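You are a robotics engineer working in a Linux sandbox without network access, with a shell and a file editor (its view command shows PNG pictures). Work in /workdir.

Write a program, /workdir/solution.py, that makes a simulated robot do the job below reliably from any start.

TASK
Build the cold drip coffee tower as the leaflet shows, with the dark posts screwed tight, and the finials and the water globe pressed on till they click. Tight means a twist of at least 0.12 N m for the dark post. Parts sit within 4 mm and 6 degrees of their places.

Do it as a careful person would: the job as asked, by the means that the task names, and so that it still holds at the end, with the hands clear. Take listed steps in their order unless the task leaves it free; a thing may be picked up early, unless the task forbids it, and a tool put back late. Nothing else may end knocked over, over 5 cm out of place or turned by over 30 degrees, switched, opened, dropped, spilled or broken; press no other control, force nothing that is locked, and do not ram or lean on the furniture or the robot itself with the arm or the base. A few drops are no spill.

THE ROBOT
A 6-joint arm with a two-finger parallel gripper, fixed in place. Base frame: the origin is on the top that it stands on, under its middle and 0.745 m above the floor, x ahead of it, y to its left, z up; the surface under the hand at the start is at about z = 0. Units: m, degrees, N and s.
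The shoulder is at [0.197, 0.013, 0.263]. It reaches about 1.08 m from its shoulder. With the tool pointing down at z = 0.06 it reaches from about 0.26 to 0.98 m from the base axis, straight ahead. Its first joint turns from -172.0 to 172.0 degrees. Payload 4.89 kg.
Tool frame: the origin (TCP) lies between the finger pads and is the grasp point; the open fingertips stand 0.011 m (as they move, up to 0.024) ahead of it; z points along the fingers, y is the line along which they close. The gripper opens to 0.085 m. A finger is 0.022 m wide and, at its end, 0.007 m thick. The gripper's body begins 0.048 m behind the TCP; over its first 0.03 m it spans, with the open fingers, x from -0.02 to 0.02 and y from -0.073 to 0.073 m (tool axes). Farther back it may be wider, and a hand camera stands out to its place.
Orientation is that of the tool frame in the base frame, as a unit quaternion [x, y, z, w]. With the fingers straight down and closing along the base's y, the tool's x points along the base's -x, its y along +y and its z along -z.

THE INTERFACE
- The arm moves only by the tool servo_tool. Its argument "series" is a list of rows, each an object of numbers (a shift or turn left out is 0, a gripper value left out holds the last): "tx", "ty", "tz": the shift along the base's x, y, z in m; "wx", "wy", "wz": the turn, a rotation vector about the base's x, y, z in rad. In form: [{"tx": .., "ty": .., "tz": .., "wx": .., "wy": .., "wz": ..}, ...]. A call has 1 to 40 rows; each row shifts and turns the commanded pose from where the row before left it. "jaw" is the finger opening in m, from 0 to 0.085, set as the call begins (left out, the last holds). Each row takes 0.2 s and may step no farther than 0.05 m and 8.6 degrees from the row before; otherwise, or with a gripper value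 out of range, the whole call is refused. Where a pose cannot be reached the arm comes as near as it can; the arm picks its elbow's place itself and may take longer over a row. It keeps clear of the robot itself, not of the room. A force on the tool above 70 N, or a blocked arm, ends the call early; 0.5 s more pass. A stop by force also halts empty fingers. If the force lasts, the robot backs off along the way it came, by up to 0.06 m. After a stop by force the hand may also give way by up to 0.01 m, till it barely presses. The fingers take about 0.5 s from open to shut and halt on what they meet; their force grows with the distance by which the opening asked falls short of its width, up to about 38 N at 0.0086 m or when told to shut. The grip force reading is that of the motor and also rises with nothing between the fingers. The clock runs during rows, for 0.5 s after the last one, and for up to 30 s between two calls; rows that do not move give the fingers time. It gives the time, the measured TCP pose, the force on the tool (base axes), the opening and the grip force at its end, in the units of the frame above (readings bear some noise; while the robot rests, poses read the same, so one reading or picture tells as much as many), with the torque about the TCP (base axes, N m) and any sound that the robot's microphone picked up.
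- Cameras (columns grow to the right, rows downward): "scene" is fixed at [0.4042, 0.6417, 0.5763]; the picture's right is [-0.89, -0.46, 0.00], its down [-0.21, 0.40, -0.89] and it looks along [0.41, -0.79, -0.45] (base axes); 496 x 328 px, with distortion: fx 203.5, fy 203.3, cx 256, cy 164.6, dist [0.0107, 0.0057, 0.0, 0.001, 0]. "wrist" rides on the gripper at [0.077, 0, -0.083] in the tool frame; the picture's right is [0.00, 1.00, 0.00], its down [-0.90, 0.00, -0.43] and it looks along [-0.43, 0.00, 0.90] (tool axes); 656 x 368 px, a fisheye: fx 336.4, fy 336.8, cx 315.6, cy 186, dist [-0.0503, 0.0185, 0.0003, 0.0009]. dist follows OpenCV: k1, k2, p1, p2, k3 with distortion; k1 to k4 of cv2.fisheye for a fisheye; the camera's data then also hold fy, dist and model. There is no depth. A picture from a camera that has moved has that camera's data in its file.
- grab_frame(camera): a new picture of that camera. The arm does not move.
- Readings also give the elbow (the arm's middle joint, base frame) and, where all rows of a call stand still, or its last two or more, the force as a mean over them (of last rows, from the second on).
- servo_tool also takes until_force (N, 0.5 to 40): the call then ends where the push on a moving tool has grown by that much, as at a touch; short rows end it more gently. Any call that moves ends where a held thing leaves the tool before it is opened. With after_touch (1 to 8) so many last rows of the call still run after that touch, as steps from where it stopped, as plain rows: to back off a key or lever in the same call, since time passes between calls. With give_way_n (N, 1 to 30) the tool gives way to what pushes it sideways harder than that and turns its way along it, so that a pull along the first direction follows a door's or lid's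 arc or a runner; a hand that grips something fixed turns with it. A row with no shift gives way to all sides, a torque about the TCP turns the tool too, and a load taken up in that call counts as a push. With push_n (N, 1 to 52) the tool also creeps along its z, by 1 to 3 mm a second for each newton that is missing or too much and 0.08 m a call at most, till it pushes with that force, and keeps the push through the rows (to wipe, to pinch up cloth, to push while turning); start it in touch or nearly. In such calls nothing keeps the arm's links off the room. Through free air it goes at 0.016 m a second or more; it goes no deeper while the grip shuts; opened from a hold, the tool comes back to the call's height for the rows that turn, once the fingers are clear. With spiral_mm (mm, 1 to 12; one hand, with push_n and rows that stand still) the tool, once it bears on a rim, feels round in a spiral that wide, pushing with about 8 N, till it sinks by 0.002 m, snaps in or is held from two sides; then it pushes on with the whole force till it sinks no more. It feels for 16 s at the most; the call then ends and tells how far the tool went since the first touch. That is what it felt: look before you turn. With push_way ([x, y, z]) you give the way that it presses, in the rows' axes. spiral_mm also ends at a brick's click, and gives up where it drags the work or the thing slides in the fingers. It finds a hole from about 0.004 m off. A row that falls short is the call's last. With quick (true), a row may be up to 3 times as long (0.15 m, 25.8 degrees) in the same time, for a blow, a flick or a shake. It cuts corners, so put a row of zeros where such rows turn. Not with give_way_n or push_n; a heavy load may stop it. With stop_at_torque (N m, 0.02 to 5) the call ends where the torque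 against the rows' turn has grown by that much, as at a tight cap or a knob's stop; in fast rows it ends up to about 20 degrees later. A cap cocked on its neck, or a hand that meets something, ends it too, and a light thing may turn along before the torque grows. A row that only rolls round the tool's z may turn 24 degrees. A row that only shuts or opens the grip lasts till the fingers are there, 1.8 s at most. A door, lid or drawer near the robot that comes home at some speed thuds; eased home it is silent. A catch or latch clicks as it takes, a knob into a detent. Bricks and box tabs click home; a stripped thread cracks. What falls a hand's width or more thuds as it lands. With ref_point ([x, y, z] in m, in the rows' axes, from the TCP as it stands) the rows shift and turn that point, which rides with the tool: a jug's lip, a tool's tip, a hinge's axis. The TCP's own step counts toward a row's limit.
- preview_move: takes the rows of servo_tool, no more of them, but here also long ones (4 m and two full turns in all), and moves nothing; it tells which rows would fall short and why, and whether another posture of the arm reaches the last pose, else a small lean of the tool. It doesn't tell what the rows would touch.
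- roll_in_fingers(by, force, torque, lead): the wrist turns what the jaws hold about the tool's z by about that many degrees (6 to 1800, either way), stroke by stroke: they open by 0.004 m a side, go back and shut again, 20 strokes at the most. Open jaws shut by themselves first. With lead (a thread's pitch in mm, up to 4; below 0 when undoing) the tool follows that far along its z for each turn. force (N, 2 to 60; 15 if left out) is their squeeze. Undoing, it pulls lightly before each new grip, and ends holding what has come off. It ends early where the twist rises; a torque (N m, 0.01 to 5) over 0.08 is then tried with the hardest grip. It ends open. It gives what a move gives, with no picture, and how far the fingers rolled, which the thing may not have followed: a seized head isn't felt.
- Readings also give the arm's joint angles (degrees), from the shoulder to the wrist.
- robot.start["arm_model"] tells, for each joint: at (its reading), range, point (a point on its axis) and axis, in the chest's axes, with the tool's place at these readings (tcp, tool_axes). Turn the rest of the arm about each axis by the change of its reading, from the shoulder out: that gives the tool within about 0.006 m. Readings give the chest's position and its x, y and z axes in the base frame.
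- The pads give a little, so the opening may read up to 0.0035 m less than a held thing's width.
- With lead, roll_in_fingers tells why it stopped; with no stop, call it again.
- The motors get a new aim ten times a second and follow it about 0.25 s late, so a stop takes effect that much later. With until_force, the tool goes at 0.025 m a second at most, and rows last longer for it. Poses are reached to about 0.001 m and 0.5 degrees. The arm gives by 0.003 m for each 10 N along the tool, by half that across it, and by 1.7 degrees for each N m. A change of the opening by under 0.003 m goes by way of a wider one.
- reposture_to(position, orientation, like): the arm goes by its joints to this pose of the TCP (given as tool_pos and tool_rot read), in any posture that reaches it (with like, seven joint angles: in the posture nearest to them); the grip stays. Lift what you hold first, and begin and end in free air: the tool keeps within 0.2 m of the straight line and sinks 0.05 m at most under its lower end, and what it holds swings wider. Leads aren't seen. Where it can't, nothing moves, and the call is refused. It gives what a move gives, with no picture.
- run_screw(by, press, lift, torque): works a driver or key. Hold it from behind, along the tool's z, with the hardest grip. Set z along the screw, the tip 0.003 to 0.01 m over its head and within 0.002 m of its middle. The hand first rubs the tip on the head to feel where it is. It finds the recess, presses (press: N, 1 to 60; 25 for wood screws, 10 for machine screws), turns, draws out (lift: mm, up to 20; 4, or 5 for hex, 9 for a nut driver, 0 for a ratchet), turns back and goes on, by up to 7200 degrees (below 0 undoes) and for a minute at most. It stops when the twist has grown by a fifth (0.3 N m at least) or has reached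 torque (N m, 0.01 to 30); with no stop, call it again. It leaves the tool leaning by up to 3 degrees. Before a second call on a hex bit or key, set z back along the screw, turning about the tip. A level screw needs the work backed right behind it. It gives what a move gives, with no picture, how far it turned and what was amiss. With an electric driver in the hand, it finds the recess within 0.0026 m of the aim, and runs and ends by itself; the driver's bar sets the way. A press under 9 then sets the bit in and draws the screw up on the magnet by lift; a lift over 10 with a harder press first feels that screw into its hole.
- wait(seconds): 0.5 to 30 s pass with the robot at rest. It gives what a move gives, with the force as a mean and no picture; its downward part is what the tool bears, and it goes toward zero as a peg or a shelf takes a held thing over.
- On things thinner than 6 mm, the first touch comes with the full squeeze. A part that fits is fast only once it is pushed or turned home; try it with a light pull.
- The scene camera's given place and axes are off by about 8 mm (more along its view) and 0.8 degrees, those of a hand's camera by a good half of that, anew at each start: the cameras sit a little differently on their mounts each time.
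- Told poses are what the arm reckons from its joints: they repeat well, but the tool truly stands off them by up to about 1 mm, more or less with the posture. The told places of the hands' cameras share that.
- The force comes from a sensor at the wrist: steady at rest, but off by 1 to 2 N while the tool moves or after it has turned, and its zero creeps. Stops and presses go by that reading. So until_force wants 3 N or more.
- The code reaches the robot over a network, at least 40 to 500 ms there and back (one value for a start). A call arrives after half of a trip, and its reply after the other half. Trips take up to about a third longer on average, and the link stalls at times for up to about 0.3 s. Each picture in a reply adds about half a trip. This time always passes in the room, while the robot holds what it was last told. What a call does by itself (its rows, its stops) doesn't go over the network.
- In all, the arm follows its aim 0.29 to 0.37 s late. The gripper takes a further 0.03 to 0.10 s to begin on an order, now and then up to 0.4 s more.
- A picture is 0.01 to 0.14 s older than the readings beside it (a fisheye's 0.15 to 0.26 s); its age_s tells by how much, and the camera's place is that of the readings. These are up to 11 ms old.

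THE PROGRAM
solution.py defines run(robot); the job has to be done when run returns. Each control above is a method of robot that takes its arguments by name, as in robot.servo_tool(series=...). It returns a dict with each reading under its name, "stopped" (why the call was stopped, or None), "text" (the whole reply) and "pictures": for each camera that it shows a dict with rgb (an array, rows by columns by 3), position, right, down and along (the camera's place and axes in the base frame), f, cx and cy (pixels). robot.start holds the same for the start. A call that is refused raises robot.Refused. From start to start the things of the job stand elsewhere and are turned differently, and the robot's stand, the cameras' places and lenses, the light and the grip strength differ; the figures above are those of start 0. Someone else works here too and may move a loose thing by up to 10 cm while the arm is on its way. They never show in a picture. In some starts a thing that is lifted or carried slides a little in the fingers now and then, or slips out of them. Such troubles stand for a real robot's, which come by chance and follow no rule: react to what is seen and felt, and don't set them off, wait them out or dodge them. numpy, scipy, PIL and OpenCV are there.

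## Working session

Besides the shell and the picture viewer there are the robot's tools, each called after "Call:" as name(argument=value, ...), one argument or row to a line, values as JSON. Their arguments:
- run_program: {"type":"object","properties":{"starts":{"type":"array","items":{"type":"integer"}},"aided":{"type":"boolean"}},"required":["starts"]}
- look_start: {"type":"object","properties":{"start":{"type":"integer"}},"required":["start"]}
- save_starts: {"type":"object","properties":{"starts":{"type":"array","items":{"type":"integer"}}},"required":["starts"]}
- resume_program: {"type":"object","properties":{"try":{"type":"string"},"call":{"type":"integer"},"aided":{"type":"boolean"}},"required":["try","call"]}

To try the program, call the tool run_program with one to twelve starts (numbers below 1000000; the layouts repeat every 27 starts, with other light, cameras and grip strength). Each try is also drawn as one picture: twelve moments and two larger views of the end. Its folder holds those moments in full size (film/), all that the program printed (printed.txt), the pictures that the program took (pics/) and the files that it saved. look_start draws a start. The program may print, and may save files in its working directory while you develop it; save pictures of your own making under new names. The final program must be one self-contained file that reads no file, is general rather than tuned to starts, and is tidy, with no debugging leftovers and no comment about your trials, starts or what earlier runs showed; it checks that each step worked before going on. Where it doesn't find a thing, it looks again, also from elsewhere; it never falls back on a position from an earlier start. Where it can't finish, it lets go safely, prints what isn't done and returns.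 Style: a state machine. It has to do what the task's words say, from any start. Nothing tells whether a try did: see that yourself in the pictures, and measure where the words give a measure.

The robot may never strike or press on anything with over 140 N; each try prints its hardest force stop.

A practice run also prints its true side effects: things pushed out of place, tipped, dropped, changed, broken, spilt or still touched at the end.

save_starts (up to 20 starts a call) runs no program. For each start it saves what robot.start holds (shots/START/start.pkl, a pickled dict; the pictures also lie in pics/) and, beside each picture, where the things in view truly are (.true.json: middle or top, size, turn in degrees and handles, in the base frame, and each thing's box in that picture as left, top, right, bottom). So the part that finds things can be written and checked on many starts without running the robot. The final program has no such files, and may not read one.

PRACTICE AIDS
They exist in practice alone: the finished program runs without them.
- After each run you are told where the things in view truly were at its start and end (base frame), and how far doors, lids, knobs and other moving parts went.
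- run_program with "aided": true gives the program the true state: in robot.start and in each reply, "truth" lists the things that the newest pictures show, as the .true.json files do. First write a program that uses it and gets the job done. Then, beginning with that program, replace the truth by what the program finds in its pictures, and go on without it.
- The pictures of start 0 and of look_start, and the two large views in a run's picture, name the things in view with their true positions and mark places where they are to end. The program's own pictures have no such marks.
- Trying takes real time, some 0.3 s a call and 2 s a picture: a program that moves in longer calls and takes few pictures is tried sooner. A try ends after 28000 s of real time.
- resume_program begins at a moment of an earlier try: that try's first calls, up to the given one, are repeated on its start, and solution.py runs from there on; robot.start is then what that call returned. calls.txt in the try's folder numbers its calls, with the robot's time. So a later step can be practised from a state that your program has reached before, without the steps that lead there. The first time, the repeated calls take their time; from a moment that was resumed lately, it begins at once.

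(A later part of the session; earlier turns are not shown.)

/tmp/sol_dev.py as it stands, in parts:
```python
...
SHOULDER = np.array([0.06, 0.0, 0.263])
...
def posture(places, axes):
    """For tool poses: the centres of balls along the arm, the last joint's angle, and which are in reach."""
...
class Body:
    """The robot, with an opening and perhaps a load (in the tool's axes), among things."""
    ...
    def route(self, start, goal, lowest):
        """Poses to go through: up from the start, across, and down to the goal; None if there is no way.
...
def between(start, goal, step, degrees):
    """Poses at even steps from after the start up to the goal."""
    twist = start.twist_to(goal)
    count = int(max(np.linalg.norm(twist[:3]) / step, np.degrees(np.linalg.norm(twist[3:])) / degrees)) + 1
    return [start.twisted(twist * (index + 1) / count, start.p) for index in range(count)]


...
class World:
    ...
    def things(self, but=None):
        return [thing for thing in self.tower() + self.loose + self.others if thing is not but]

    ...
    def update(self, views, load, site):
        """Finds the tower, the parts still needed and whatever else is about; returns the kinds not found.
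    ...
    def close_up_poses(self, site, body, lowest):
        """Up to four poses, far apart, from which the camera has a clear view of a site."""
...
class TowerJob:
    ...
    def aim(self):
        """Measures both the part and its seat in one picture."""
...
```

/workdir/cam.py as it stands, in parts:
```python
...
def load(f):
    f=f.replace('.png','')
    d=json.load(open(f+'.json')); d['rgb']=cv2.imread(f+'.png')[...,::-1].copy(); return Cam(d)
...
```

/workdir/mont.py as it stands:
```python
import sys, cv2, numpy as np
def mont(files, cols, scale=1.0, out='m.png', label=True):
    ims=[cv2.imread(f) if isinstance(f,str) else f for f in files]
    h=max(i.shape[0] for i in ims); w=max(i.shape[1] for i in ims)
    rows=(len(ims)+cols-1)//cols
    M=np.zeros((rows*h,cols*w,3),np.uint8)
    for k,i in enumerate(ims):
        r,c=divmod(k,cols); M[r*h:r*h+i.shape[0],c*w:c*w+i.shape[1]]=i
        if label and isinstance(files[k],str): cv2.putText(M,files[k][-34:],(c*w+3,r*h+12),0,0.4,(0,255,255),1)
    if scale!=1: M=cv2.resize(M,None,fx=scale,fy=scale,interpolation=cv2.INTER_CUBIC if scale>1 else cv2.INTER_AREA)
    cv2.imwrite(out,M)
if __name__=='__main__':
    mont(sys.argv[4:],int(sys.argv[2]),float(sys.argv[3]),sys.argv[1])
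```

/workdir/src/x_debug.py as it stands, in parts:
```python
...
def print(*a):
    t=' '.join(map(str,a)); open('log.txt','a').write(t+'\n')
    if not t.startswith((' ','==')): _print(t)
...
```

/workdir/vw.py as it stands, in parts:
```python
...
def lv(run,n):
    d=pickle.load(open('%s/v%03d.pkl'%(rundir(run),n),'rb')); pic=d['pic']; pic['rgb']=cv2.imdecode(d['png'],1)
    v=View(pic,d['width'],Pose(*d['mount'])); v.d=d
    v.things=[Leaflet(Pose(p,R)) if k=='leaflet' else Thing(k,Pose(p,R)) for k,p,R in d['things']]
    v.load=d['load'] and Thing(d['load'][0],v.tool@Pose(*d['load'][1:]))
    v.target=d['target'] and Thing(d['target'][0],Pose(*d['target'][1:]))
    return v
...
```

View /workdir/pics/m2.png

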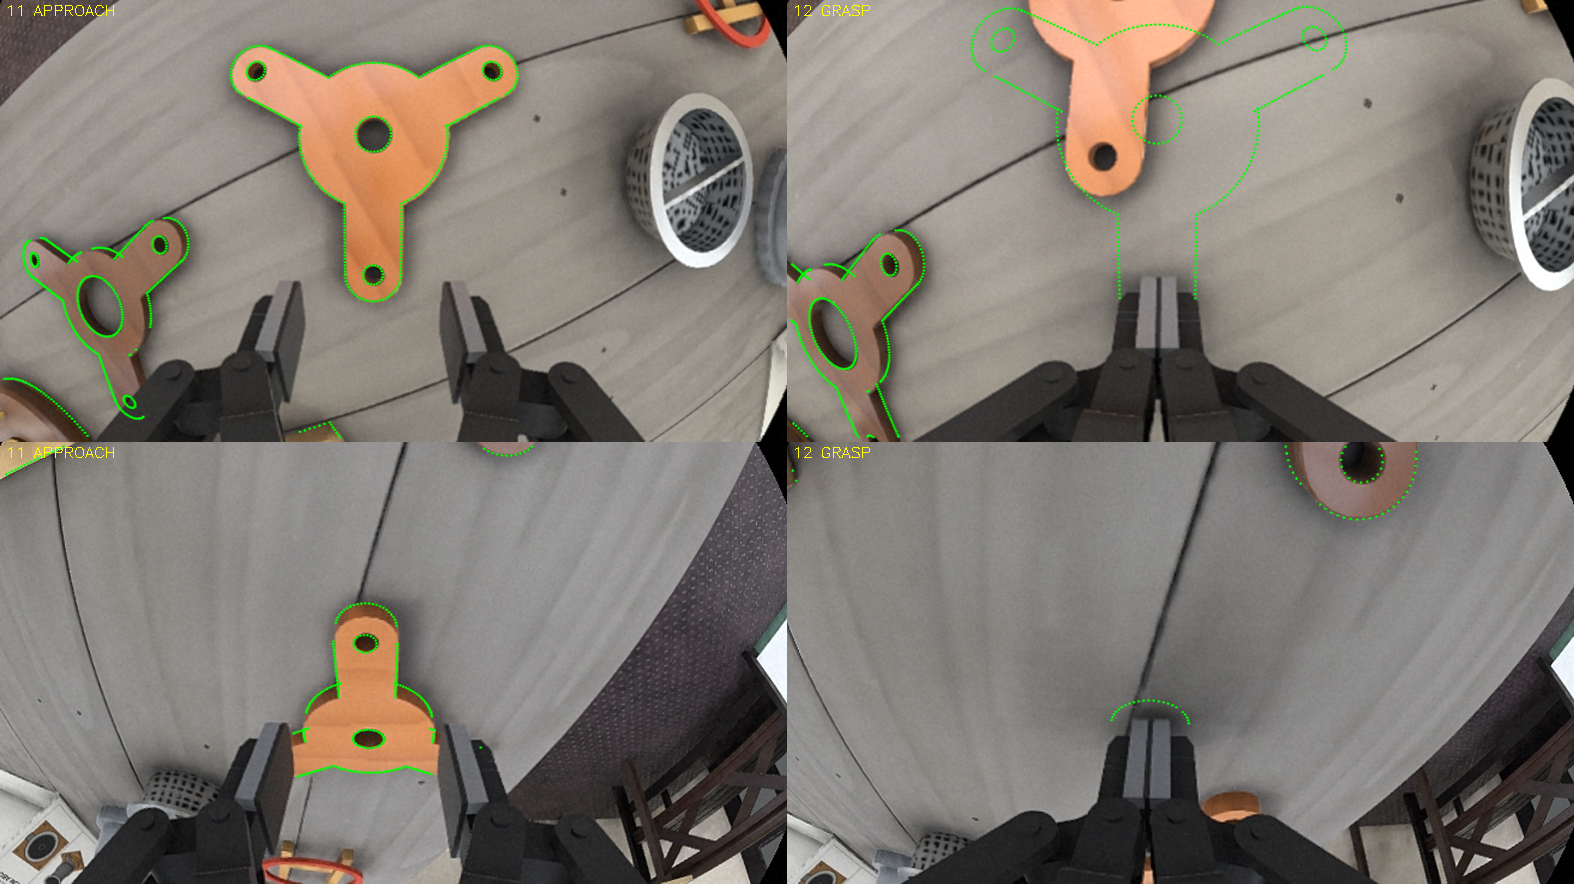

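```bash
cd /workdir; grep -n "OWN DROP" -A32 runs/022_start19/log.txt | cut -c1-330; echo; grep -n "OWN DROP" -A75 runs/022_start20/log.txt | cut -c1-330
```

```text
154:OWN DROP pale post
155-CARRY: the pale post is not in the fingers
156-   RECOVER call 312 t 847.2
157-   SURVEY call 313 t 848.9
158-    fit v57 base x9 dof3 score 0.73 n4845 d[-0.1 -0.4 0.0] r[0.0 0.0 -0.1] err[1.5 -1.3 -4.5]
159-   found 9 of 9 [] [('pale post', '[0.780 -0.472 0.086]', 18, 62, 0.99)] mount [-2.4 4.9 6.0]
160-   INSPECT call 329 t 872.0
161-    fit v57 base x9 dof3 score 0.73 n5751 d[-0.0 -0.6 0.0] r[0.0 0.0 -0.1] err[1.1 -0.9 -4.5]
162-   found 9 of 9 [] [('pale post', '[0.779 -0.457 0.082]', 9, -26, 1.12), ('pale post', '[0.695 -0.515 0.025]', 113, -76, 0.93)] mount [-2.4 4.9 6.0]
163-   INSPECT call 341 t 900.9
164-INSPECT: a move was stopped: it fell short
165-   RECOVER call 346 t 926.0
166-   ! servo_tool None stopped in row 2: the arm was blocked (forearm on something outside); the commanded pose is now the measured one  [-1.7, 3.9, -1.9] 0.0851
167-RECOVER: a move was stopped: stopped in row 2: the arm was blocked (forearm on something outside); the commanded pose is now the measured one
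168-   RECOVER call 348 t 928.5
169-   SURVEY call 349 t 930.2
170-   ! servo_tool None stopped in row 3: the arm was blocked; the commanded pose is now the measured one  [-1.8, 3.5, -1.7] 0.0851
171-SURVEY: a move was stopped: stopped in row 3: the arm was blocked; the commanded pose is now the measured one
172-   RECOVER call 351 t 933.8
173-   SURVEY call 352 t 935.4
174-   ! servo_tool None stopped in row 3: the arm was blocked; the commanded pose is now the measured one  [-1.8, 3.6, -1.3] 0.0851
175-SURVEY: a move was stopped: stopped in row 3: the arm was blocked; the commanded pose is now the measured one
176-   RECOVER call 354 t 937.9
177-   SURVEY call 355 t 939.3
178-   ! servo_tool None stopped in row 2: the arm was blocked; the commanded pose is now the measured one  [-2.6, 3.1, -1.8] 0.0851
179-SURVEY: a move was stopped: stopped in row 2: the arm was blocked; the commanded pose is now the measured one
180-   RECOVER call 357 t 941.8
181-   SURVEY call 358 t 943.1
182-   ! servo_tool None stopped in row 2: the arm was blocked; the commanded pose is now the measured one  [-2.0, 3.3, -1.5] 0.0851
183-SURVEY: a move was stopped: stopped in row 2: the arm was blocked; the commanded pose is now the measured one
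184-   RECOVER call 360 t 945.5
185-   SURVEY call 361 t 946.9
186-   ! servo_tool None stopped in row 2: the arm was blocked (forearm on something outside); the commanded pose is now the measured one  [-2.1, 3.0, -1.3] 0.0851

131:OWN DROP pale post
132-CARRY: the pale post is not in the fingers
133-   RECOVER call 261 t 812.5
134-   SURVEY call 262 t 814.5
135-    fit v49 base x8 dof3 score 0.68 n3634 d[0.1 0.3 0.0] r[0.0 0.0 -0.1] err[-1.6 0.1 -4.5]
136-   found 10 of 10 [('pale post', 0.86)] [('pale post', '[0.739 -0.342 0.054]', 146, -84, 0.86)] mount [1.0 1.3 0.1]
137-   INSPECT call 278 t 839.6
138-    fit v49 base x8 dof3 score 0.71 n5842 d[-0.2 0.1 0.0] r[0.0 0.0 0.0] err[-1.4 0.2 -4.5]
139-   found 10 of 10 [] [('pale post', '[0.530 -0.408 0.009]', 90, 146, 1.21)] mount [1.0 1.3 0.1]
140-   INSPECT call 290 t 870.8
141-    fit v49 base x8 dof3 score 0.72 n7793 d[-0.1 0.1 0.0] r[0.0 0.0 -0.0] err[-1.3 0.2 -4.5]
142-   found 10 of 10 [('globe', 0.91)] [('pale post', '[0.530 -0.408 0.009]', 90, 146, 1.32), ('globe', '[0.193 -0.170 0.040]', 0, 0, 0.91)] mount [1.0 1.3 0.1]
143-   INSPECT call 303 t 912.4
144-    fit v49 base x8 dof3 score 0.73 n8599 d[-0.0 0.0 0.0] r[0.0 0.0 -0.0] err[-1.2 0.2 -4.5]
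145-   found 10 of 10 [] [('pale post', '[0.530 -0.408 0.009]', 90, 146, 1.0), ('globe', '[0.204 -0.194 0.040]', 0, 0, 1.23)] mount [1.0 1.3 0.1]
146-== step 8 pale post [0.690 -0.447 0.020] tilt -0 skew 0   call 318 t 959.1
147-    fit v66 pale post x1 dof2 score 0.40 n210 d[0.0 0.7 0.0] r[0.0 0.0 0.0] err[-0.8 0.9 0.0]
148-    fit v66 pale post x1 dof2 score 0.40 n210 d[0.0 0.7 0.0] r[0.0 0.0 0.0] err[-0.8 0.9 0.0]
149-    feel 6 from [0.6 0.3 57.7] to [0.5 0.4 0.2] F [0.1, -0.5, -1.1] w 0.0408
150-    fit v67 pale post x1 dof3 score 0.49 n159 d[0.2 0.7 0.0] r[0.0 0.2 0.0] err[-0.2 0.3 0.0]
151-    gripped 0.0189 27.9 load [0.2 0.5 100.4]
152-   AIM call 332 t 999.3
153-    held v68 match 0.84 -> 0.84 [0.0 -0.0 0.0] lean 0.0 err[-0.4 0.1 -0.0] size[0.019 0.019 0.124]
154-    fit v68 base x8 dof3 score 0.75 n491 d[0.8 0.2 0.0] r[0.0 0.0 0.1] err[-0.8 -0.5 -4.5]
155-    fit v68 dark post x1 dof2 score 0.53 n83 d[-0.1 0.3 0.0] r[0.0 0.0 0.0] 
156-    feel 5 from [-0.3 0.0 24.3] to [-0.0 0.6 5.4] F [0.9, 0.2, 0.4] w 0.0189
157-    fit v69 base x9 dof3 score 0.78 n882 d[-0.6 -0.3 0.0] r[0.0 0.0 -0.5] err[-1.3 0.0 -4.5]
158-    fit v69 pale post x1 dof3 score 0.89 n211 d[-0.2 0.1 0.5] r[0.0 0.0 0.0] err[-1.2 0.1 0.5]
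159-== step 9 pale post [0.730 -0.492 0.020] tilt -0 skew 0   call 342 t 1015.4
160-    fit v70 pale post x1 dof2 score 0.59 n209 d[-0.3 0.2 0.0] r[0.0 0.0 0.0] err[-0.9 0.6 0.0]
161-    fit v70 pale post x1 dof2 score 0.59 n209 d[-0.3 0.2 0.0] r[0.0 0.0 0.0] err[-0.9 0.6 0.0]
162-    feel 6 from [-0.0 -0.4 58.7] to [-0.0 -0.7 -0.3] F [0.0, 0.3, 0.0] w 0.0405
163-    fit v71 pale post x1 dof3 score 0.57 n157 d[0.1 -0.5 0.0] r[0.0 0.1 0.0] err[-1.2 0.2 0.0]
164-    gripped 0.0189 27.1 load [-0.0 0.5 99.5]
165-   AIM call 354 t 1040.7
166-    held v72 match 0.80 -> 0.80 [-0.0 -0.0 0.0] lean 0.0 err[-0.7 0.1 -0.3] size[0.019 0.019 0.124]
167-    fit v72 base x9 dof3 score 0.65 n521 d[1.4 -0.9 0.0] r[0.0 0.0 -0.4] err[-2.9 -0.4 -4.5]
168-    fit v72 dark post x1 dof2 score 0.00 n0 d[0.0 0.0 0.0] r[0.0 0.0 0.0] err[-3.9 0.2 -0.0]
169-    feel 5 from [0.3 -0.3 23.5] to [0.2 -0.4 21.8] F [0.7, -0.2, 0.0] w 0.0189
170-    feel 5 from [0.2 0.0 24.3] to [0.5 -0.7 5.9] F [0.2, -0.9, 0.4] w 0.0189
171-    fit v73 base x10 dof3 score 0.76 n737 d[-0.7 0.4 0.0] r[0.0 0.0 1.0] err[-2.2 -0.2 -4.5]
172-    fit v73 pale post x1 dof3 score 0.86 n211 d[-1.4 0.2 0.0] r[0.0 0.0 0.0] err[-0.2 -0.5 0.0]
173-== step 10 pale post [0.581 -0.442 0.009] tilt -108 skew 0 spot [0.420 -0.230 0.009] lean 90 LYING 90 call 369 t 1064.4
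174-    fit v74 pale post x1 dof3 score 0.88 n202 d[1.0 0.6 0.0] r[0.0 0.0 -0.0] err[0.1 -0.6 -0.8]
175-    fit v74 pale post x1 dof3 score 0.88 n202 d[1.0 0.6 0.0] r[0.0 0.0 -0.0] err[0.1 -0.6 -0.8]
176-    feel 6 from [-0.2 0.4 57.9] to [0.1 0.1 10.3] F [-1.2, -0.4, -1.2] w 0.0265
177-GRASP: the fingers met something on their way to the pale post
178-   RECOVER call 377 t 1086.0
179-   SURVEY call 378 t 1087.9
180-    fit v75 base x10 dof3 score 0.73 n4523 d[-0.5 0.4 0.0] r[0.0 0.0 -0.2] err[-1.5 -0.1 -4.5]
181-   found 8 of 8 [] [('pale post', '[0.760 -0.382 0.027]', 76, 127, 0.95)] mount [1.0 1.3 0.1]
182-   INSPECT call 396 t 1116.3
183-    fit v75 base x10 dof3 score 0.73 n6028 d[-0.1 0.2 0.0] r[0.0 0.0 0.1] err[-1.3 -0.2 -4.5]
184-Not found: pale post
185-   found 7 of 8 [] [] mount [1.0 1.3 0.1]
186-   RECOVER call 408 t 1148.9
187-   SURVEY call 409 t 1156.6
188-    fit v84 base x10 dof3 score 0.72 n3257 d[-0.4 0.3 0.0] r[0.0 0.0 -0.0] err[-1.3 0.3 -4.5]
189-   found 8 of 8 [] [('pale post', '[0.530 -0.408 0.011]', 90, 146, 1.21)] mount [1.0 1.3 0.1]
190-   INSPECT call 424 t 1180.4
191-    fit v84 base x10 dof3 score 0.74 n5243 d[0.0 -0.0 0.0] r[0.0 0.0 -0.1] err[-1.3 0.3 -4.5]
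192-   found 8 of 8 [] [('pale post', '[0.530 -0.408 0.009]', 90, 146, 1.34)] mount [1.0 1.3 0.1]
193-== step 10 pale post [0.581 -0.442 0.009] tilt -108 skew 0 spot [0.420 -0.230 0.009] lean 90 LYING 90 call 436 t 1214.8
194-    fit v93 pale post x1 dof3 score 0.92 n202 d[0.4 0.5 0.0] r[0.0 0.0 0.1] err[-0.5 -0.5 -0.8]
195-    fit v93 pale post x1 dof3 score 0.92 n202 d[0.4 0.5 0.0] r[0.0 0.0 0.1] err[-0.5 -0.5 -0.8]
196-    feel 6 from [-0.3 0.8 58.1] to [0.7 0.2 6.9] F [-0.1, -0.7, -0.1] w 0.0265
197-GRASP: the fingers met something on their way to the pale post
198-   RECOVER call 444 t 1244.9
199-   SURVEY call 445 t 1246.8
200-    fit v94 base x10 dof3 score 0.73 n4418 d[0.3 0.3 0.0] r[0.0 0.0 0.1] err[-1.3 -0.1 -4.5]
201-   found 7 of 8 [] [] mount [1.0 1.3 0.1]
202-   INSPECT call 463 t 1275.6
203-    fit v94 base x10 dof3 score 0.74 n6259 d[-0.2 -0.2 0.0] r[0.0 0.0 -0.3] err[-1.4 0.2 -4.5]
204-   found 8 of 8 [('globe', 0.8)] [('pale post', '[0.530 -0.408 0.009]', 90, 146, 1.34), ('globe', '[0.204 -0.193 0.040]', 0, 0, 0.8)] mount [1.0 1.3 0.1]
205-   INSPECT call 480 t 1317.4
206-INSPECT: a move was stopped: it fell short
```

View /workdir/runs/022_start20/film.png

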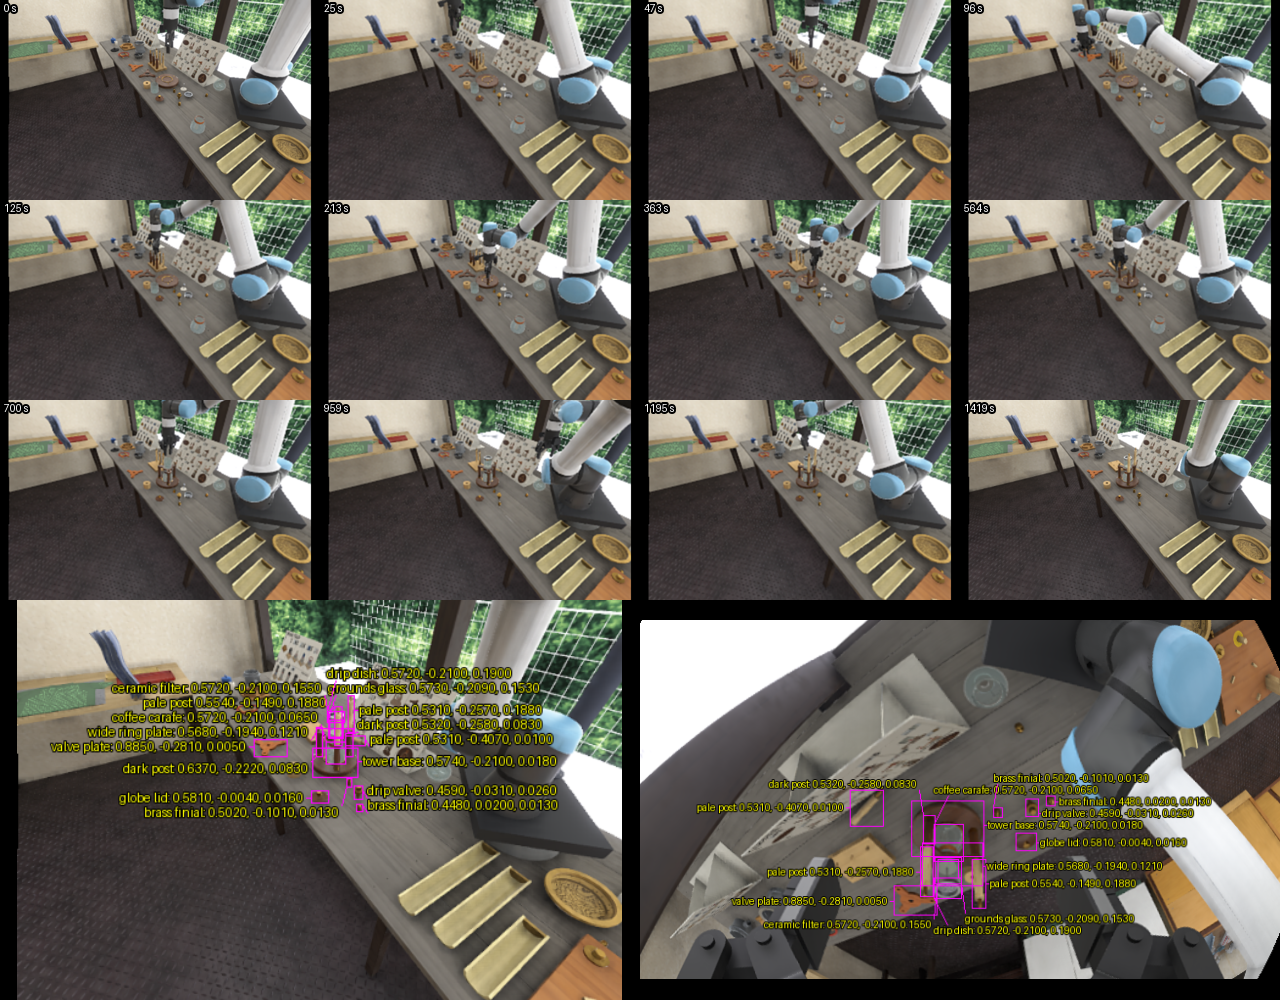

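```bash
cd /workdir; ls runs/022_start20 | grep -v '^[sv][0-9]' ; head -8 runs/022_start20/log.txt | cut -c1-300; sed -n 478,492p runs/022_start20/calls.txt; sed -n 339,350p runs/022_start19/calls.txt; ls runs/022_start20/s04[6-9]* runs/022_start19/s03[2-5]*
python - <<'E'
from vw import *
for r,ns in (('022_start20',(1,2,3,53,57,58,61,62,63,64,65,98,99,100,101,102,103,104,105)),('022_start19',range(57,70))):
  for n in ns:
    try: v=lv(r,n)
    except: continue
    l,roll,ok=posture(v.tool.p[None],v.tool.R[None])
    print(r,n,v.d['state'],v.d['calls'],v.tool.p.round(3),'yaw %.0f tilt %.0f roll %.0f'%(v.tool.yaw,np.degrees(np.arctan2(-v.tool.R[2,0],-v.tool.R[2,2])),roll[0]),[ (t['centre']) for t in v.d['truth'] if 'water globe' in t['name']],[t.pose.p.round(3) for t in v.things if t.kind=='globe'])
E
```

```text
calls.txt
film
film.png
log.txt
pics
printed.txt
solution.py
   SURVEY call 0 t 0
    fit v1 base x2 dof3 score 0.74 n2819 d[0.4 -0.0 0.0] r[0.0 0.0 -0.1] err[-1.2 -0.9 -4.5]
   found 18 of 18 [] [] mount [1.0 1.3 0.1]
== step 0 valve plate [0.901 -0.375 0.000] tilt -0 skew 0 spot [0.870 -0.275 0.000] lean 0  call 31 t 52.0
    fit v11 valve plate x1 dof3 score 0.96 n395 d[0.3 0.6 0.0] r[0.0 0.0 0.2] 
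    fit v11 valve plate x1 dof3 score 0.96 n395 d[0.3 0.6 0.0] r[0.0 0.0 0.2] 
    feel 6 from [0.3 -0.1 37.2] to [0.1 -0.1 -0.3] F [1.0, 0.3, -0.1] w 0.0481
    fit v12 valve plate x1 dof3 score 0.93 n342 d[-0.1 0.7 0.0] r[0.0 0.0 0.0] 
478 1315.8 s servo_tool
479 1317.4 s wait
480 1317.9 s grab_frame
481 1332.5 s servo_tool
482 1335.8 s servo_tool
483 1341.4 s servo_tool
484 1342.9 s wait
485 1343.3 s grab_frame
486 1346.9 s servo_tool
487 1348.3 s wait
488 1348.7 s grab_frame
489 1353.2 s servo_tool
490 1356.1 s servo_tool
491 1357.6 s servo_tool
492 1359.0 s wait
339 899.6 s servo_tool
340 900.9 s wait
341 901.2 s grab_frame
342 916.6 s servo_tool
343 921.9 s servo_tool
344 923.2 s wait
345 923.5 s grab_frame
346 926.0 s servo_tool
347 927.2 s servo_tool
348 928.5 s wait
349 930.2 s servo_tool
350 932.5 s servo_tool
runs/022_start19/s0329_INSPECT.pkl
runs/022_start19/s0341_INSPECT.pkl
runs/022_start19/s0346_RECOVER.pkl
runs/022_start19/s0348_RECOVER.pkl
runs/022_start19/s0349_SURVEY.pkl
runs/022_start19/s0351_RECOVER.pkl
runs/022_start19/s0352_SURVEY.pkl
runs/022_start19/s0354_RECOVER.pkl
runs/022_start19/s0355_SURVEY.pkl
runs/022_start19/s0357_RECOVER.pkl
runs/022_start19/s0358_SURVEY.pkl
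runs/022_start20/s0463_INSPECT.pkl
runs/022_start20/s0480_INSPECT.pkl
runs/022_start20/s0494_RECOVER.pkl
runs/022_start20/s0495_RECOVER.pkl
runs/022_start20/s0496_SURVEY.pkl
runs/022_start20/s0497_RECOVER.pkl
runs/022_start20/s0498_RECOVER.pkl
runs/022_start20/s0499_RECOVER.pkl
022_start20 1 SURVEY 4 [0.374 0.176 0.368] yaw -135 tilt -10 roll 138 [] []
022_start20 2 SURVEY 7 [0.48  0.07  0.369] yaw -135 tilt -10 roll 121 [] []
022_start20 3 SURVEY 10 [ 0.586 -0.036  0.369] yaw -135 tilt -10 roll 112 [] []
022_start20 53 SURVEY 278 [ 0.798 -0.247  0.369] yaw -135 tilt -10 roll 104 [] [array([ 0.204, -0.193,  0.   ])]
022_start20 57 INSPECT 290 [ 0.725 -0.366  0.188] yaw 60 tilt -0 roll -99 [] [array([ 0.204, -0.193,  0.   ])]
022_start20 58 INSPECT 294 [ 0.624 -0.407  0.19 ] yaw -180 tilt 12 roll 136 [] [array([ 0.204, -0.193,  0.   ])]
022_start20 61 INSPECT 303 [ 0.53  -0.464  0.206] yaw 90 tilt 0 roll -146 [] [array([ 0.204, -0.193,  0.   ])]
022_start20 62 INSPECT 307 [ 0.288 -0.171  0.219] yaw 180 tilt 12 roll 125 [] [array([ 0.193, -0.17 ,  0.   ])]
022_start20 63 INSPECT 310 [ 0.275 -0.122  0.219] yaw -150 tilt 12 roll 101 [] [array([ 0.193, -0.17 ,  0.   ])]
022_start20 64 INSPECT 314 [ 0.192 -0.167  0.243] yaw -90 tilt -15 roll -0 [] [array([ 0.193, -0.17 ,  0.   ])]
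022_start20 65 INSPECT 318 [ 0.221 -0.22   0.235] yaw 120 tilt -0 roll 157 [] [array([ 0.193, -0.17 ,  0.   ])]
022_start20 98 SURVEY 463 [ 0.798 -0.247  0.37 ] yaw -135 tilt -10 roll 104 [] [array([ 0.204, -0.193,  0.   ])]
022_start20 99 INSPECT 467 [ 0.626 -0.407  0.181] yaw -180 tilt 12 roll 137 [] [array([ 0.204, -0.193,  0.   ])]
022_start20 100 INSPECT 471 [ 0.531 -0.404  0.205] yaw -120 tilt -15 roll 61 [] [array([ 0.204, -0.193,  0.   ])]
022_start20 101 INSPECT 475 [ 0.446 -0.359  0.18 ] yaw -30 tilt 12 roll -30 [] [array([ 0.204, -0.193,  0.   ])]
022_start20 102 INSPECT 480 [ 0.481 -0.436  0.197] yaw 30 tilt 0 roll -88 [] [array([ 0.204, -0.193,  0.   ])]
022_start20 103 INSPECT 485 [ 0.299 -0.195  0.221] yaw -180 tilt 12 roll 124 [] [array([ 0.204, -0.193,  0.   ])]
022_start20 104 INSPECT 488 [ 0.205 -0.191  0.244] yaw -120 tilt -15 roll 25 [] [array([ 0.204, -0.193,  0.   ])]
022_start20 105 INSPECT 493 [ 0.12  -0.241  0.22 ] yaw 30 tilt 12 roll -147 [] [array([ 0.204, -0.193,  0.   ])]
022_start19 57 SURVEY 317 [0.374 0.175 0.369] yaw -135 tilt -10 roll 138 [] [array([0.407, 0.089, 0.   ])]
022_start19 58 SURVEY 320 [0.48  0.07  0.369] yaw -135 tilt -10 roll 121 [] [array([0.407, 0.089, 0.   ])]
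022_start19 59 SURVEY 323 [ 0.587 -0.036  0.369] yaw -135 tilt -10 roll 112 [] [array([0.407, 0.089, 0.   ])]
022_start19 60 SURVEY 326 [ 0.693 -0.142  0.369] yaw -135 tilt -10 roll 107 [] [array([0.407, 0.089, 0.   ])]
022_start19 61 SURVEY 329 [ 0.799 -0.248  0.369] yaw -135 tilt -10 roll 104 [] [array([0.407, 0.089, 0.   ])]
022_start19 62 INSPECT 332 [ 0.775 -0.481  0.22 ] yaw -120 tilt -15 roll 73 [] [array([0.407, 0.089, 0.   ])]
022_start19 63 INSPECT 335 [ 0.753 -0.426  0.211] yaw -60 tilt 12 roll 20 [] [array([0.407, 0.089, 0.   ])]
022_start19 64 INSPECT 338 [ 0.727 -0.473  0.211] yaw -0 tilt 12 roll -47 [] [array([0.407, 0.089, 0.   ])]
022_start19 65 INSPECT 341 [ 0.753 -0.519  0.211] yaw 60 tilt 12 roll -109 [] [array([0.407, 0.089, 0.   ])]
022_start19 66 INSPECT 345 [ 0.777 -0.467  0.207] yaw -150 tilt 12 roll 111 [] [array([0.407, 0.089, 0.   ])]
022_start19 67 SURVEY 382 [0.376 0.175 0.369] yaw -135 tilt -10 roll 138 [] [array([0.407, 0.089, 0.   ])]
022_start19 68 SURVEY 385 [0.482 0.07  0.369] yaw -135 tilt -10 roll 121 [] [array([0.407, 0.089, 0.   ])]
022_start19 69 SURVEY 388 [ 0.588 -0.036  0.368] yaw -135 tilt -10 roll 112 [] [array([0.407, 0.089, 0.   ])]
```

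```bash
cd /workdir; cat > snap.py <<'E'
from dev import *
import sol_dev
def undump(o):
    if isinstance(o,list): return [undump(a) for a in o]
    if isinstance(o,dict) and o.get('#')=='img': return cv2.imdecode(o['png'],0)/1000
    if isinstance(o,dict) and '#' in o:
        c=getattr(sol_dev,o['#']); r=c.__new__(c); r.__dict__.update({k:undump(v) for k,v in o.items() if k!='#'}); return r
    return o
class J: pass
def snap(f):
    name,d,m,a,calls,n=pickle.load(open(glob.glob(f)[0],'rb')); j=J(); j.__dict__.update({k:undump(v) for k,v in d.items()}); j.mount=undump(m); j.aim=undump(a); j.n=n
    if j.world.clutter: j.world.others[1]=j.world.clutter
    return j
def show(p):
    l,roll,ok=posture(p.p[None],p.R[None])
    span=np.linalg.norm(l[0,15]-SHOULDER)
    return '%s yaw %.0f tilt %.0f roll %.0f span %.3f %s'%(p.p.round(3),p.yaw,np.degrees(np.arctan2(-p.R[2,0],-p.R[2,2])),roll[0],span,ok[0])
E
python - <<'E'
from snap import *
for f in ('runs/022_start19/s0341*','runs/022_start20/s0480*'):
    j=snap(f); b=Body(j.world.things(),.085); cur=j.aim; print(f,show(cur))
    for g in j.world.close_up_poses(j.site,b,j.lowest):
        print(' goal',show(g))
        for p in b.route(cur,g,j.lowest):
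            print('    via',show(p)); 
            if '-v' in sys.argv or 1:
                bt=between(cur,p,.04,7); L=posture(np.array([q.p for q in bt]),np.array([q.R for q in bt])); print('        rolls',L[1].round(), 'span',np.linalg.norm(L[0][:,15]-SHOULDER,axis=1).max().round(3))
            cur=p
for f in ('runs/022_start19/s0346*','runs/022_start19/s0348*','runs/022_start19/s0358*','runs/022_start20/s0494*','runs/022_start20/s0495*','runs/022_start20/s0499*'): j=snap(f); print(f,show(j.aim),j.aim.R.round(2).tolist())
d=pickle.load(open('shots/0/start.pkl','rb')); print(json.dumps(d['arm_model'])[:2500])
E
```

```text
runs/022_start19/s0341* [ 0.753 -0.519  0.211] yaw 60 tilt 12 roll -109 span 0.786 True
 goal [ 0.778 -0.467  0.206] yaw -150 tilt 12 roll 112 span 0.793 True
    via [ 0.756 -0.49   0.228] yaw -6 tilt 12 roll -40 span 0.723 True
        rolls [-102.  -96.  -89.  -82.  -75.  -68.  -61.  -54.  -47.  -40.] span 0.779
    via [ 0.778 -0.467  0.206] yaw -150 tilt 12 roll 112 span 0.793 True
        rolls [-32. -25. -18. -11.  -3.   4.  11.  18.  25.  33.  40.  47.  54.  62.
  69.  76.  83.  90.  98. 105. 112.] span 0.793
 goal [ 0.697 -0.512  0.23 ] yaw -120 tilt -15 roll 67 span 0.749 True
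    via [ 0.697 -0.512  0.23 ] yaw -120 tilt -15 roll 67 span 0.749 True
        rolls [104.  97.  89.  82.  75.  67.] span 0.779
 goal [ 0.695 -0.419  0.206] yaw -90 tilt 12 roll 49 span 0.645 True
    via [ 0.695 -0.419  0.206] yaw -90 tilt 12 roll 49 span 0.645 True
        rolls [64. 61. 58. 55. 52. 49.] span 0.733
 goal [ 0.646 -0.544  0.222] yaw 30 tilt -0 roll -83 span 0.717 True
    via [ 0.675 -0.446  0.229] yaw -52 tilt 8 roll 6 span 0.644 True
        rolls [42. 35. 27. 20. 13.  6.] span 0.644
    via [ 0.646 -0.544  0.222] yaw 30 tilt -0 roll -83 span 0.717 True
        rolls [ -1.  -9. -16. -24. -31. -39. -46. -53. -61. -68. -75. -83.] span 0.717
runs/022_start20/s0480* [ 0.482 -0.436  0.197] yaw 30 tilt 0 roll -89 span 0.522 True
 goal [ 0.3   -0.193  0.22 ] yaw -180 tilt 12 roll 124 span 0.303 True
    via [ 0.482 -0.436  0.217] yaw 30 tilt 0 roll -89 span 0.529 True
        rolls [-89.] span 0.529
    via [ 0.42  -0.347  0.223] yaw -36 tilt 4 roll -24 span 0.415 True
        rolls [-82. -76. -69. -63. -57. -50. -44. -37. -31. -24.] span 0.518
    via [ 0.3   -0.193  0.22 ] yaw -180 tilt 12 roll 124 span 0.303 True
        rolls [-17. -10.  -3.   4.  12.  19.  26.  33.  40.  48.  55.  62.  69.  76.
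  84.  91.  97. 104. 111. 118. 124.] span 0.405
 goal [ 0.206 -0.19   0.244] yaw -120 tilt -15 roll 25 span 0.275 True
    via [ 0.206 -0.19   0.244] yaw -120 tilt -15 roll 25 span 0.275 True
        rolls [115. 105.  96.  85.  75.  65.  54.  44.  34.  25.] span 0.292
 goal [ 0.121 -0.241  0.22 ] yaw 30 tilt 12 roll -147 span 0.250 True
    via [ 0.123 -0.283  0.284] yaw -24 tilt 2 roll -83 span 0.303 True
        rolls [ 18.  10.   3.  -4. -11. -19. -26. -34. -42. -50. -58. -66. -75. -83.] span 0.303
    via [ 0.121 -0.241  0.26 ] yaw 30 tilt 12 roll -147 span 0.284 True
        rolls [ -92. -100. -108. -116. -124. -132. -140. -147.] span 0.299
    via [ 0.121 -0.241  0.22 ] yaw 30 tilt 12 roll -147 span 0.250 True
        rolls [-147.] span 0.25
 goal [ 0.232 -0.242  0.237] yaw 120 tilt -0 roll 159 span 0.272 True
    via [ 0.093 -0.26   0.34 ] yaw 18 tilt 11 roll -140 span 0.358 True
        rolls [-145. -144. -142. -140.] span 0.358
    via [ 0.127 -0.303  0.307] yaw -67 tilt 8 roll -40 span 0.310 True
        rolls [-133. -126. -119. -112. -104.  -97.  -89.  -81.  -73.  -65.  -57.  -48.
  -40.] span 0.354
    via [ 0.232 -0.242  0.297] yaw 120 tilt -0 roll 159 span 0.321 True
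        rolls [-32. -24. -16.  -8.   1.   9.  17.  25.  34.  42.  50.  58.  66.  74.
  82.  90.  98. 105. 113. 121. 128. 136. 144. 151. 159.] span 0.321
    via [ 0.232 -0.242  0.237] yaw 120 tilt -0 roll 159 span 0.272 True
        rolls [159. 159.] span 0.296
runs/022_start19/s0346* [ 0.7   -0.507  0.23 ] yaw -120 tilt -15 roll 67 span 0.748 True [[0.48, 0.87, 0.13], [0.84, -0.5, 0.22], [0.26, 0.0, -0.97]]
runs/022_start19/s0348* [ 0.699 -0.506  0.236] yaw -120 tilt -15 roll 67 span 0.750 True [[0.48, 0.87, 0.13], [0.84, -0.5, 0.23], [0.26, -0.0, -0.97]]
runs/022_start19/s0358* [ 0.697 -0.472  0.42 ] yaw -120 tilt -15 roll 69 span 0.802 True [[0.48, 0.87, 0.12], [0.83, -0.5, 0.23], [0.26, -0.01, -0.96]]
runs/022_start20/s0494* [ 0.106 -0.252  0.286] yaw 23 tilt 12 roll -144 span 0.308 True [[-0.9, -0.4, 0.19], [-0.39, 0.92, 0.08], [-0.2, -0.0, -0.98]]
runs/022_start20/s0495* [ 0.106 -0.252  0.346] yaw 23 tilt 12 roll -143 span 0.363 True [[-0.9, -0.39, 0.19], [-0.39, 0.92, 0.08], [-0.2, -0.0, -0.98]]
runs/022_start20/s0499* [ 0.148 -0.276  0.553] yaw 9 tilt 10 roll -117 span 0.558 True [[-0.97, -0.16, 0.17], [-0.15, 0.99, 0.03], [-0.17, 0.0, -0.99]]
{"at": [-84.64, -9.7, 0.0, 125.06, 115.4, 90.0, -84.67], "range": [[-170.0, 170.0], [-95.0, 112.0], [0.0, 0.0], [2.0, 164.0], [-66.0, 273.0], [-170.0, 170.0], [-175.0, 175.0]], "point": [[0.06, 0.0, 0.0], [0.1974, 0.0129, 0.0], [0.1974, 0.0129, 0.0], [0.0603, 0.0719, 0.419], [0.0934, -0.2807, 0.251], [0.2198, -0.2689, 0.251], [0.2291, -0.3685, 0.1511]], "axis": [[0.0, 0.0, 1.0], [0.9956, 0.0934, 0.0], [0.0, 0.0, 0.0], [0.9956, 0.0934, 0.0], [-0.9956, -0.0934, 0.0], [-0.0934, 0.9956, -0.0007], [0.0001, -0.0007, -1.0]], "slides": [false, false, false, false, false, false, false], "tcp": [0.2292, -0.3686, 0.0091], "tool_axes":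 [[-1.0, -0.0005, -0.0001], [-0.0005, 1.0, -0.0007], [0.0001, -0.0007, -1.0]]}
```

View /workdir/runs/022_start19/film.png

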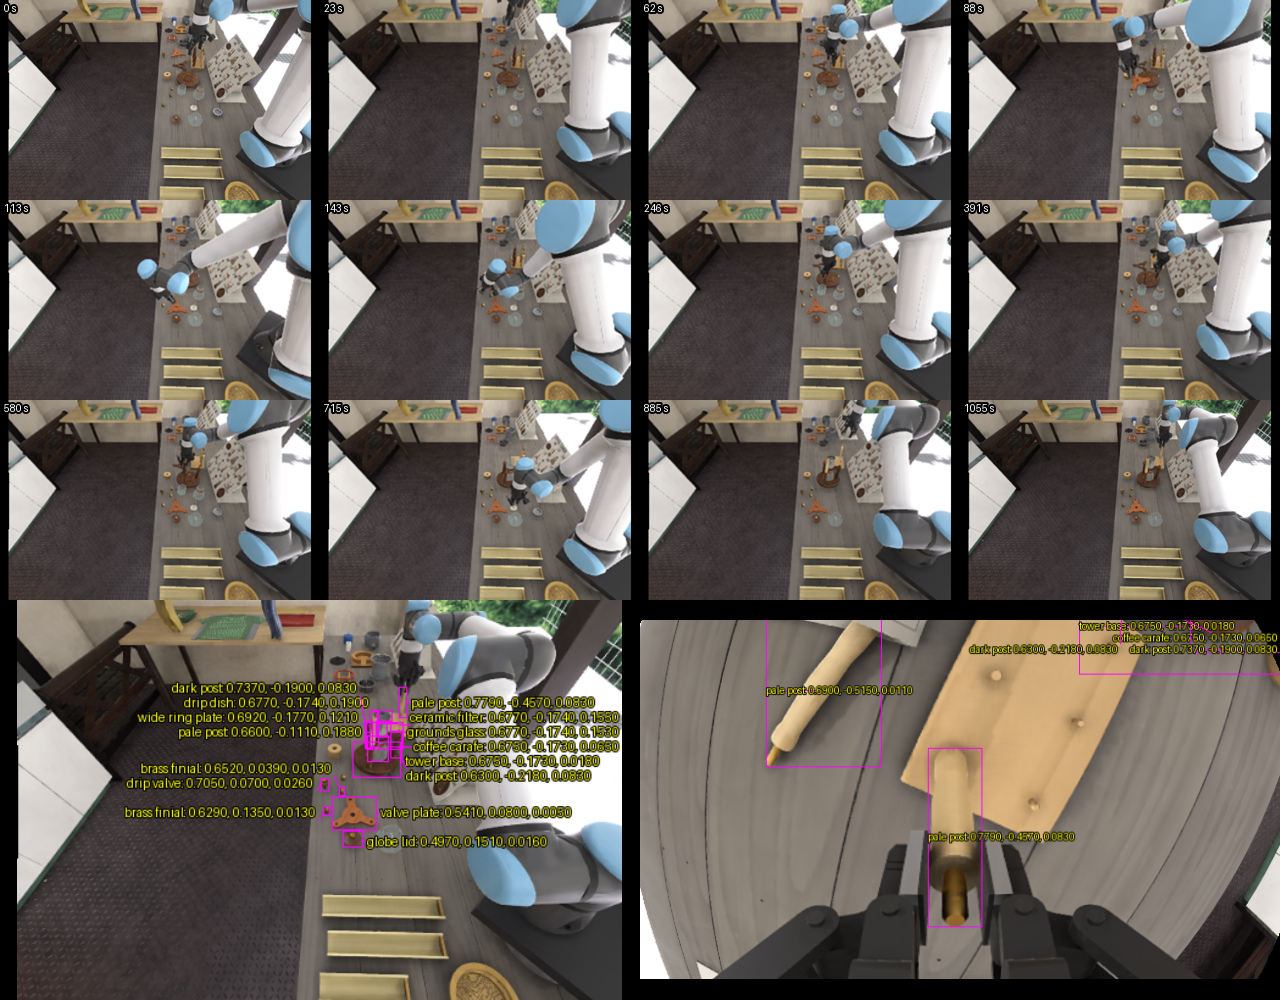

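```bash
cd /workdir; python vw.py 022_start19 62 63 64 65 66 61 z=1.1 raw; ls runs/022_start19/film runs/022_start20/film
```

```text
runs/022_start19/film:
00_0s.png
01_23s.png
02_62s.png
03_88s.png
04_113s.png
05_143s.png
06_246s.png
07_391s.png
08_580s.png
09_715s.png
10_885s.png
11_1055s.png

runs/022_start20/film:
00_0s.png
01_25s.png
02_47s.png
03_96s.png
04_125s.png
05_213s.png
06_363s.png
07_564s.png
08_700s.png
09_959s.png
10_1195s.png
11_1419s.png
```

```bash
cd /workdir; python - <<'E'
import cv2,glob,numpy as np
from mont import mont
ims=[cv2.resize(cv2.imread(f),None,fx=1.5,fy=1.5,interpolation=cv2.INTER_CUBIC) for f in ['runs/022_start19/film/00_0s.png','runs/022_start19/film/10_885s.png','runs/022_start19/film/11_1055s.png','runs/022_start20/film/11_1419s.png']]
print([i.shape for i in ims])
mont(ims,2,1,'pics/m2.png')
E
ls shots/19 shots/19/pics; cat shots/19/pics/000_scene.json
```

```text
[(600, 960, 3), (600, 960, 3), (600, 960, 3), (600, 960, 3)]
shots/19:
pics
start.pkl

shots/19/pics:
000_scene.json
000_scene.png
000_scene.true.json
000_wrist.json
000_wrist.png
000_wrist.true.json
{"position": [0.2247, 0.4955, 0.7327], "right": [-0.6896, -0.7242, 0.0], "down": [-0.569, 0.5418, -0.6187], "along": [0.448, -0.4266, -0.7857], "f": 221.8, "cx": 256.0, "cy": 164.6, "fy": 221.7, "dist": [0.0107, 0.0057, 0.0, 0.001, 0], "model": "radial", "age_s": 0.113}
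```

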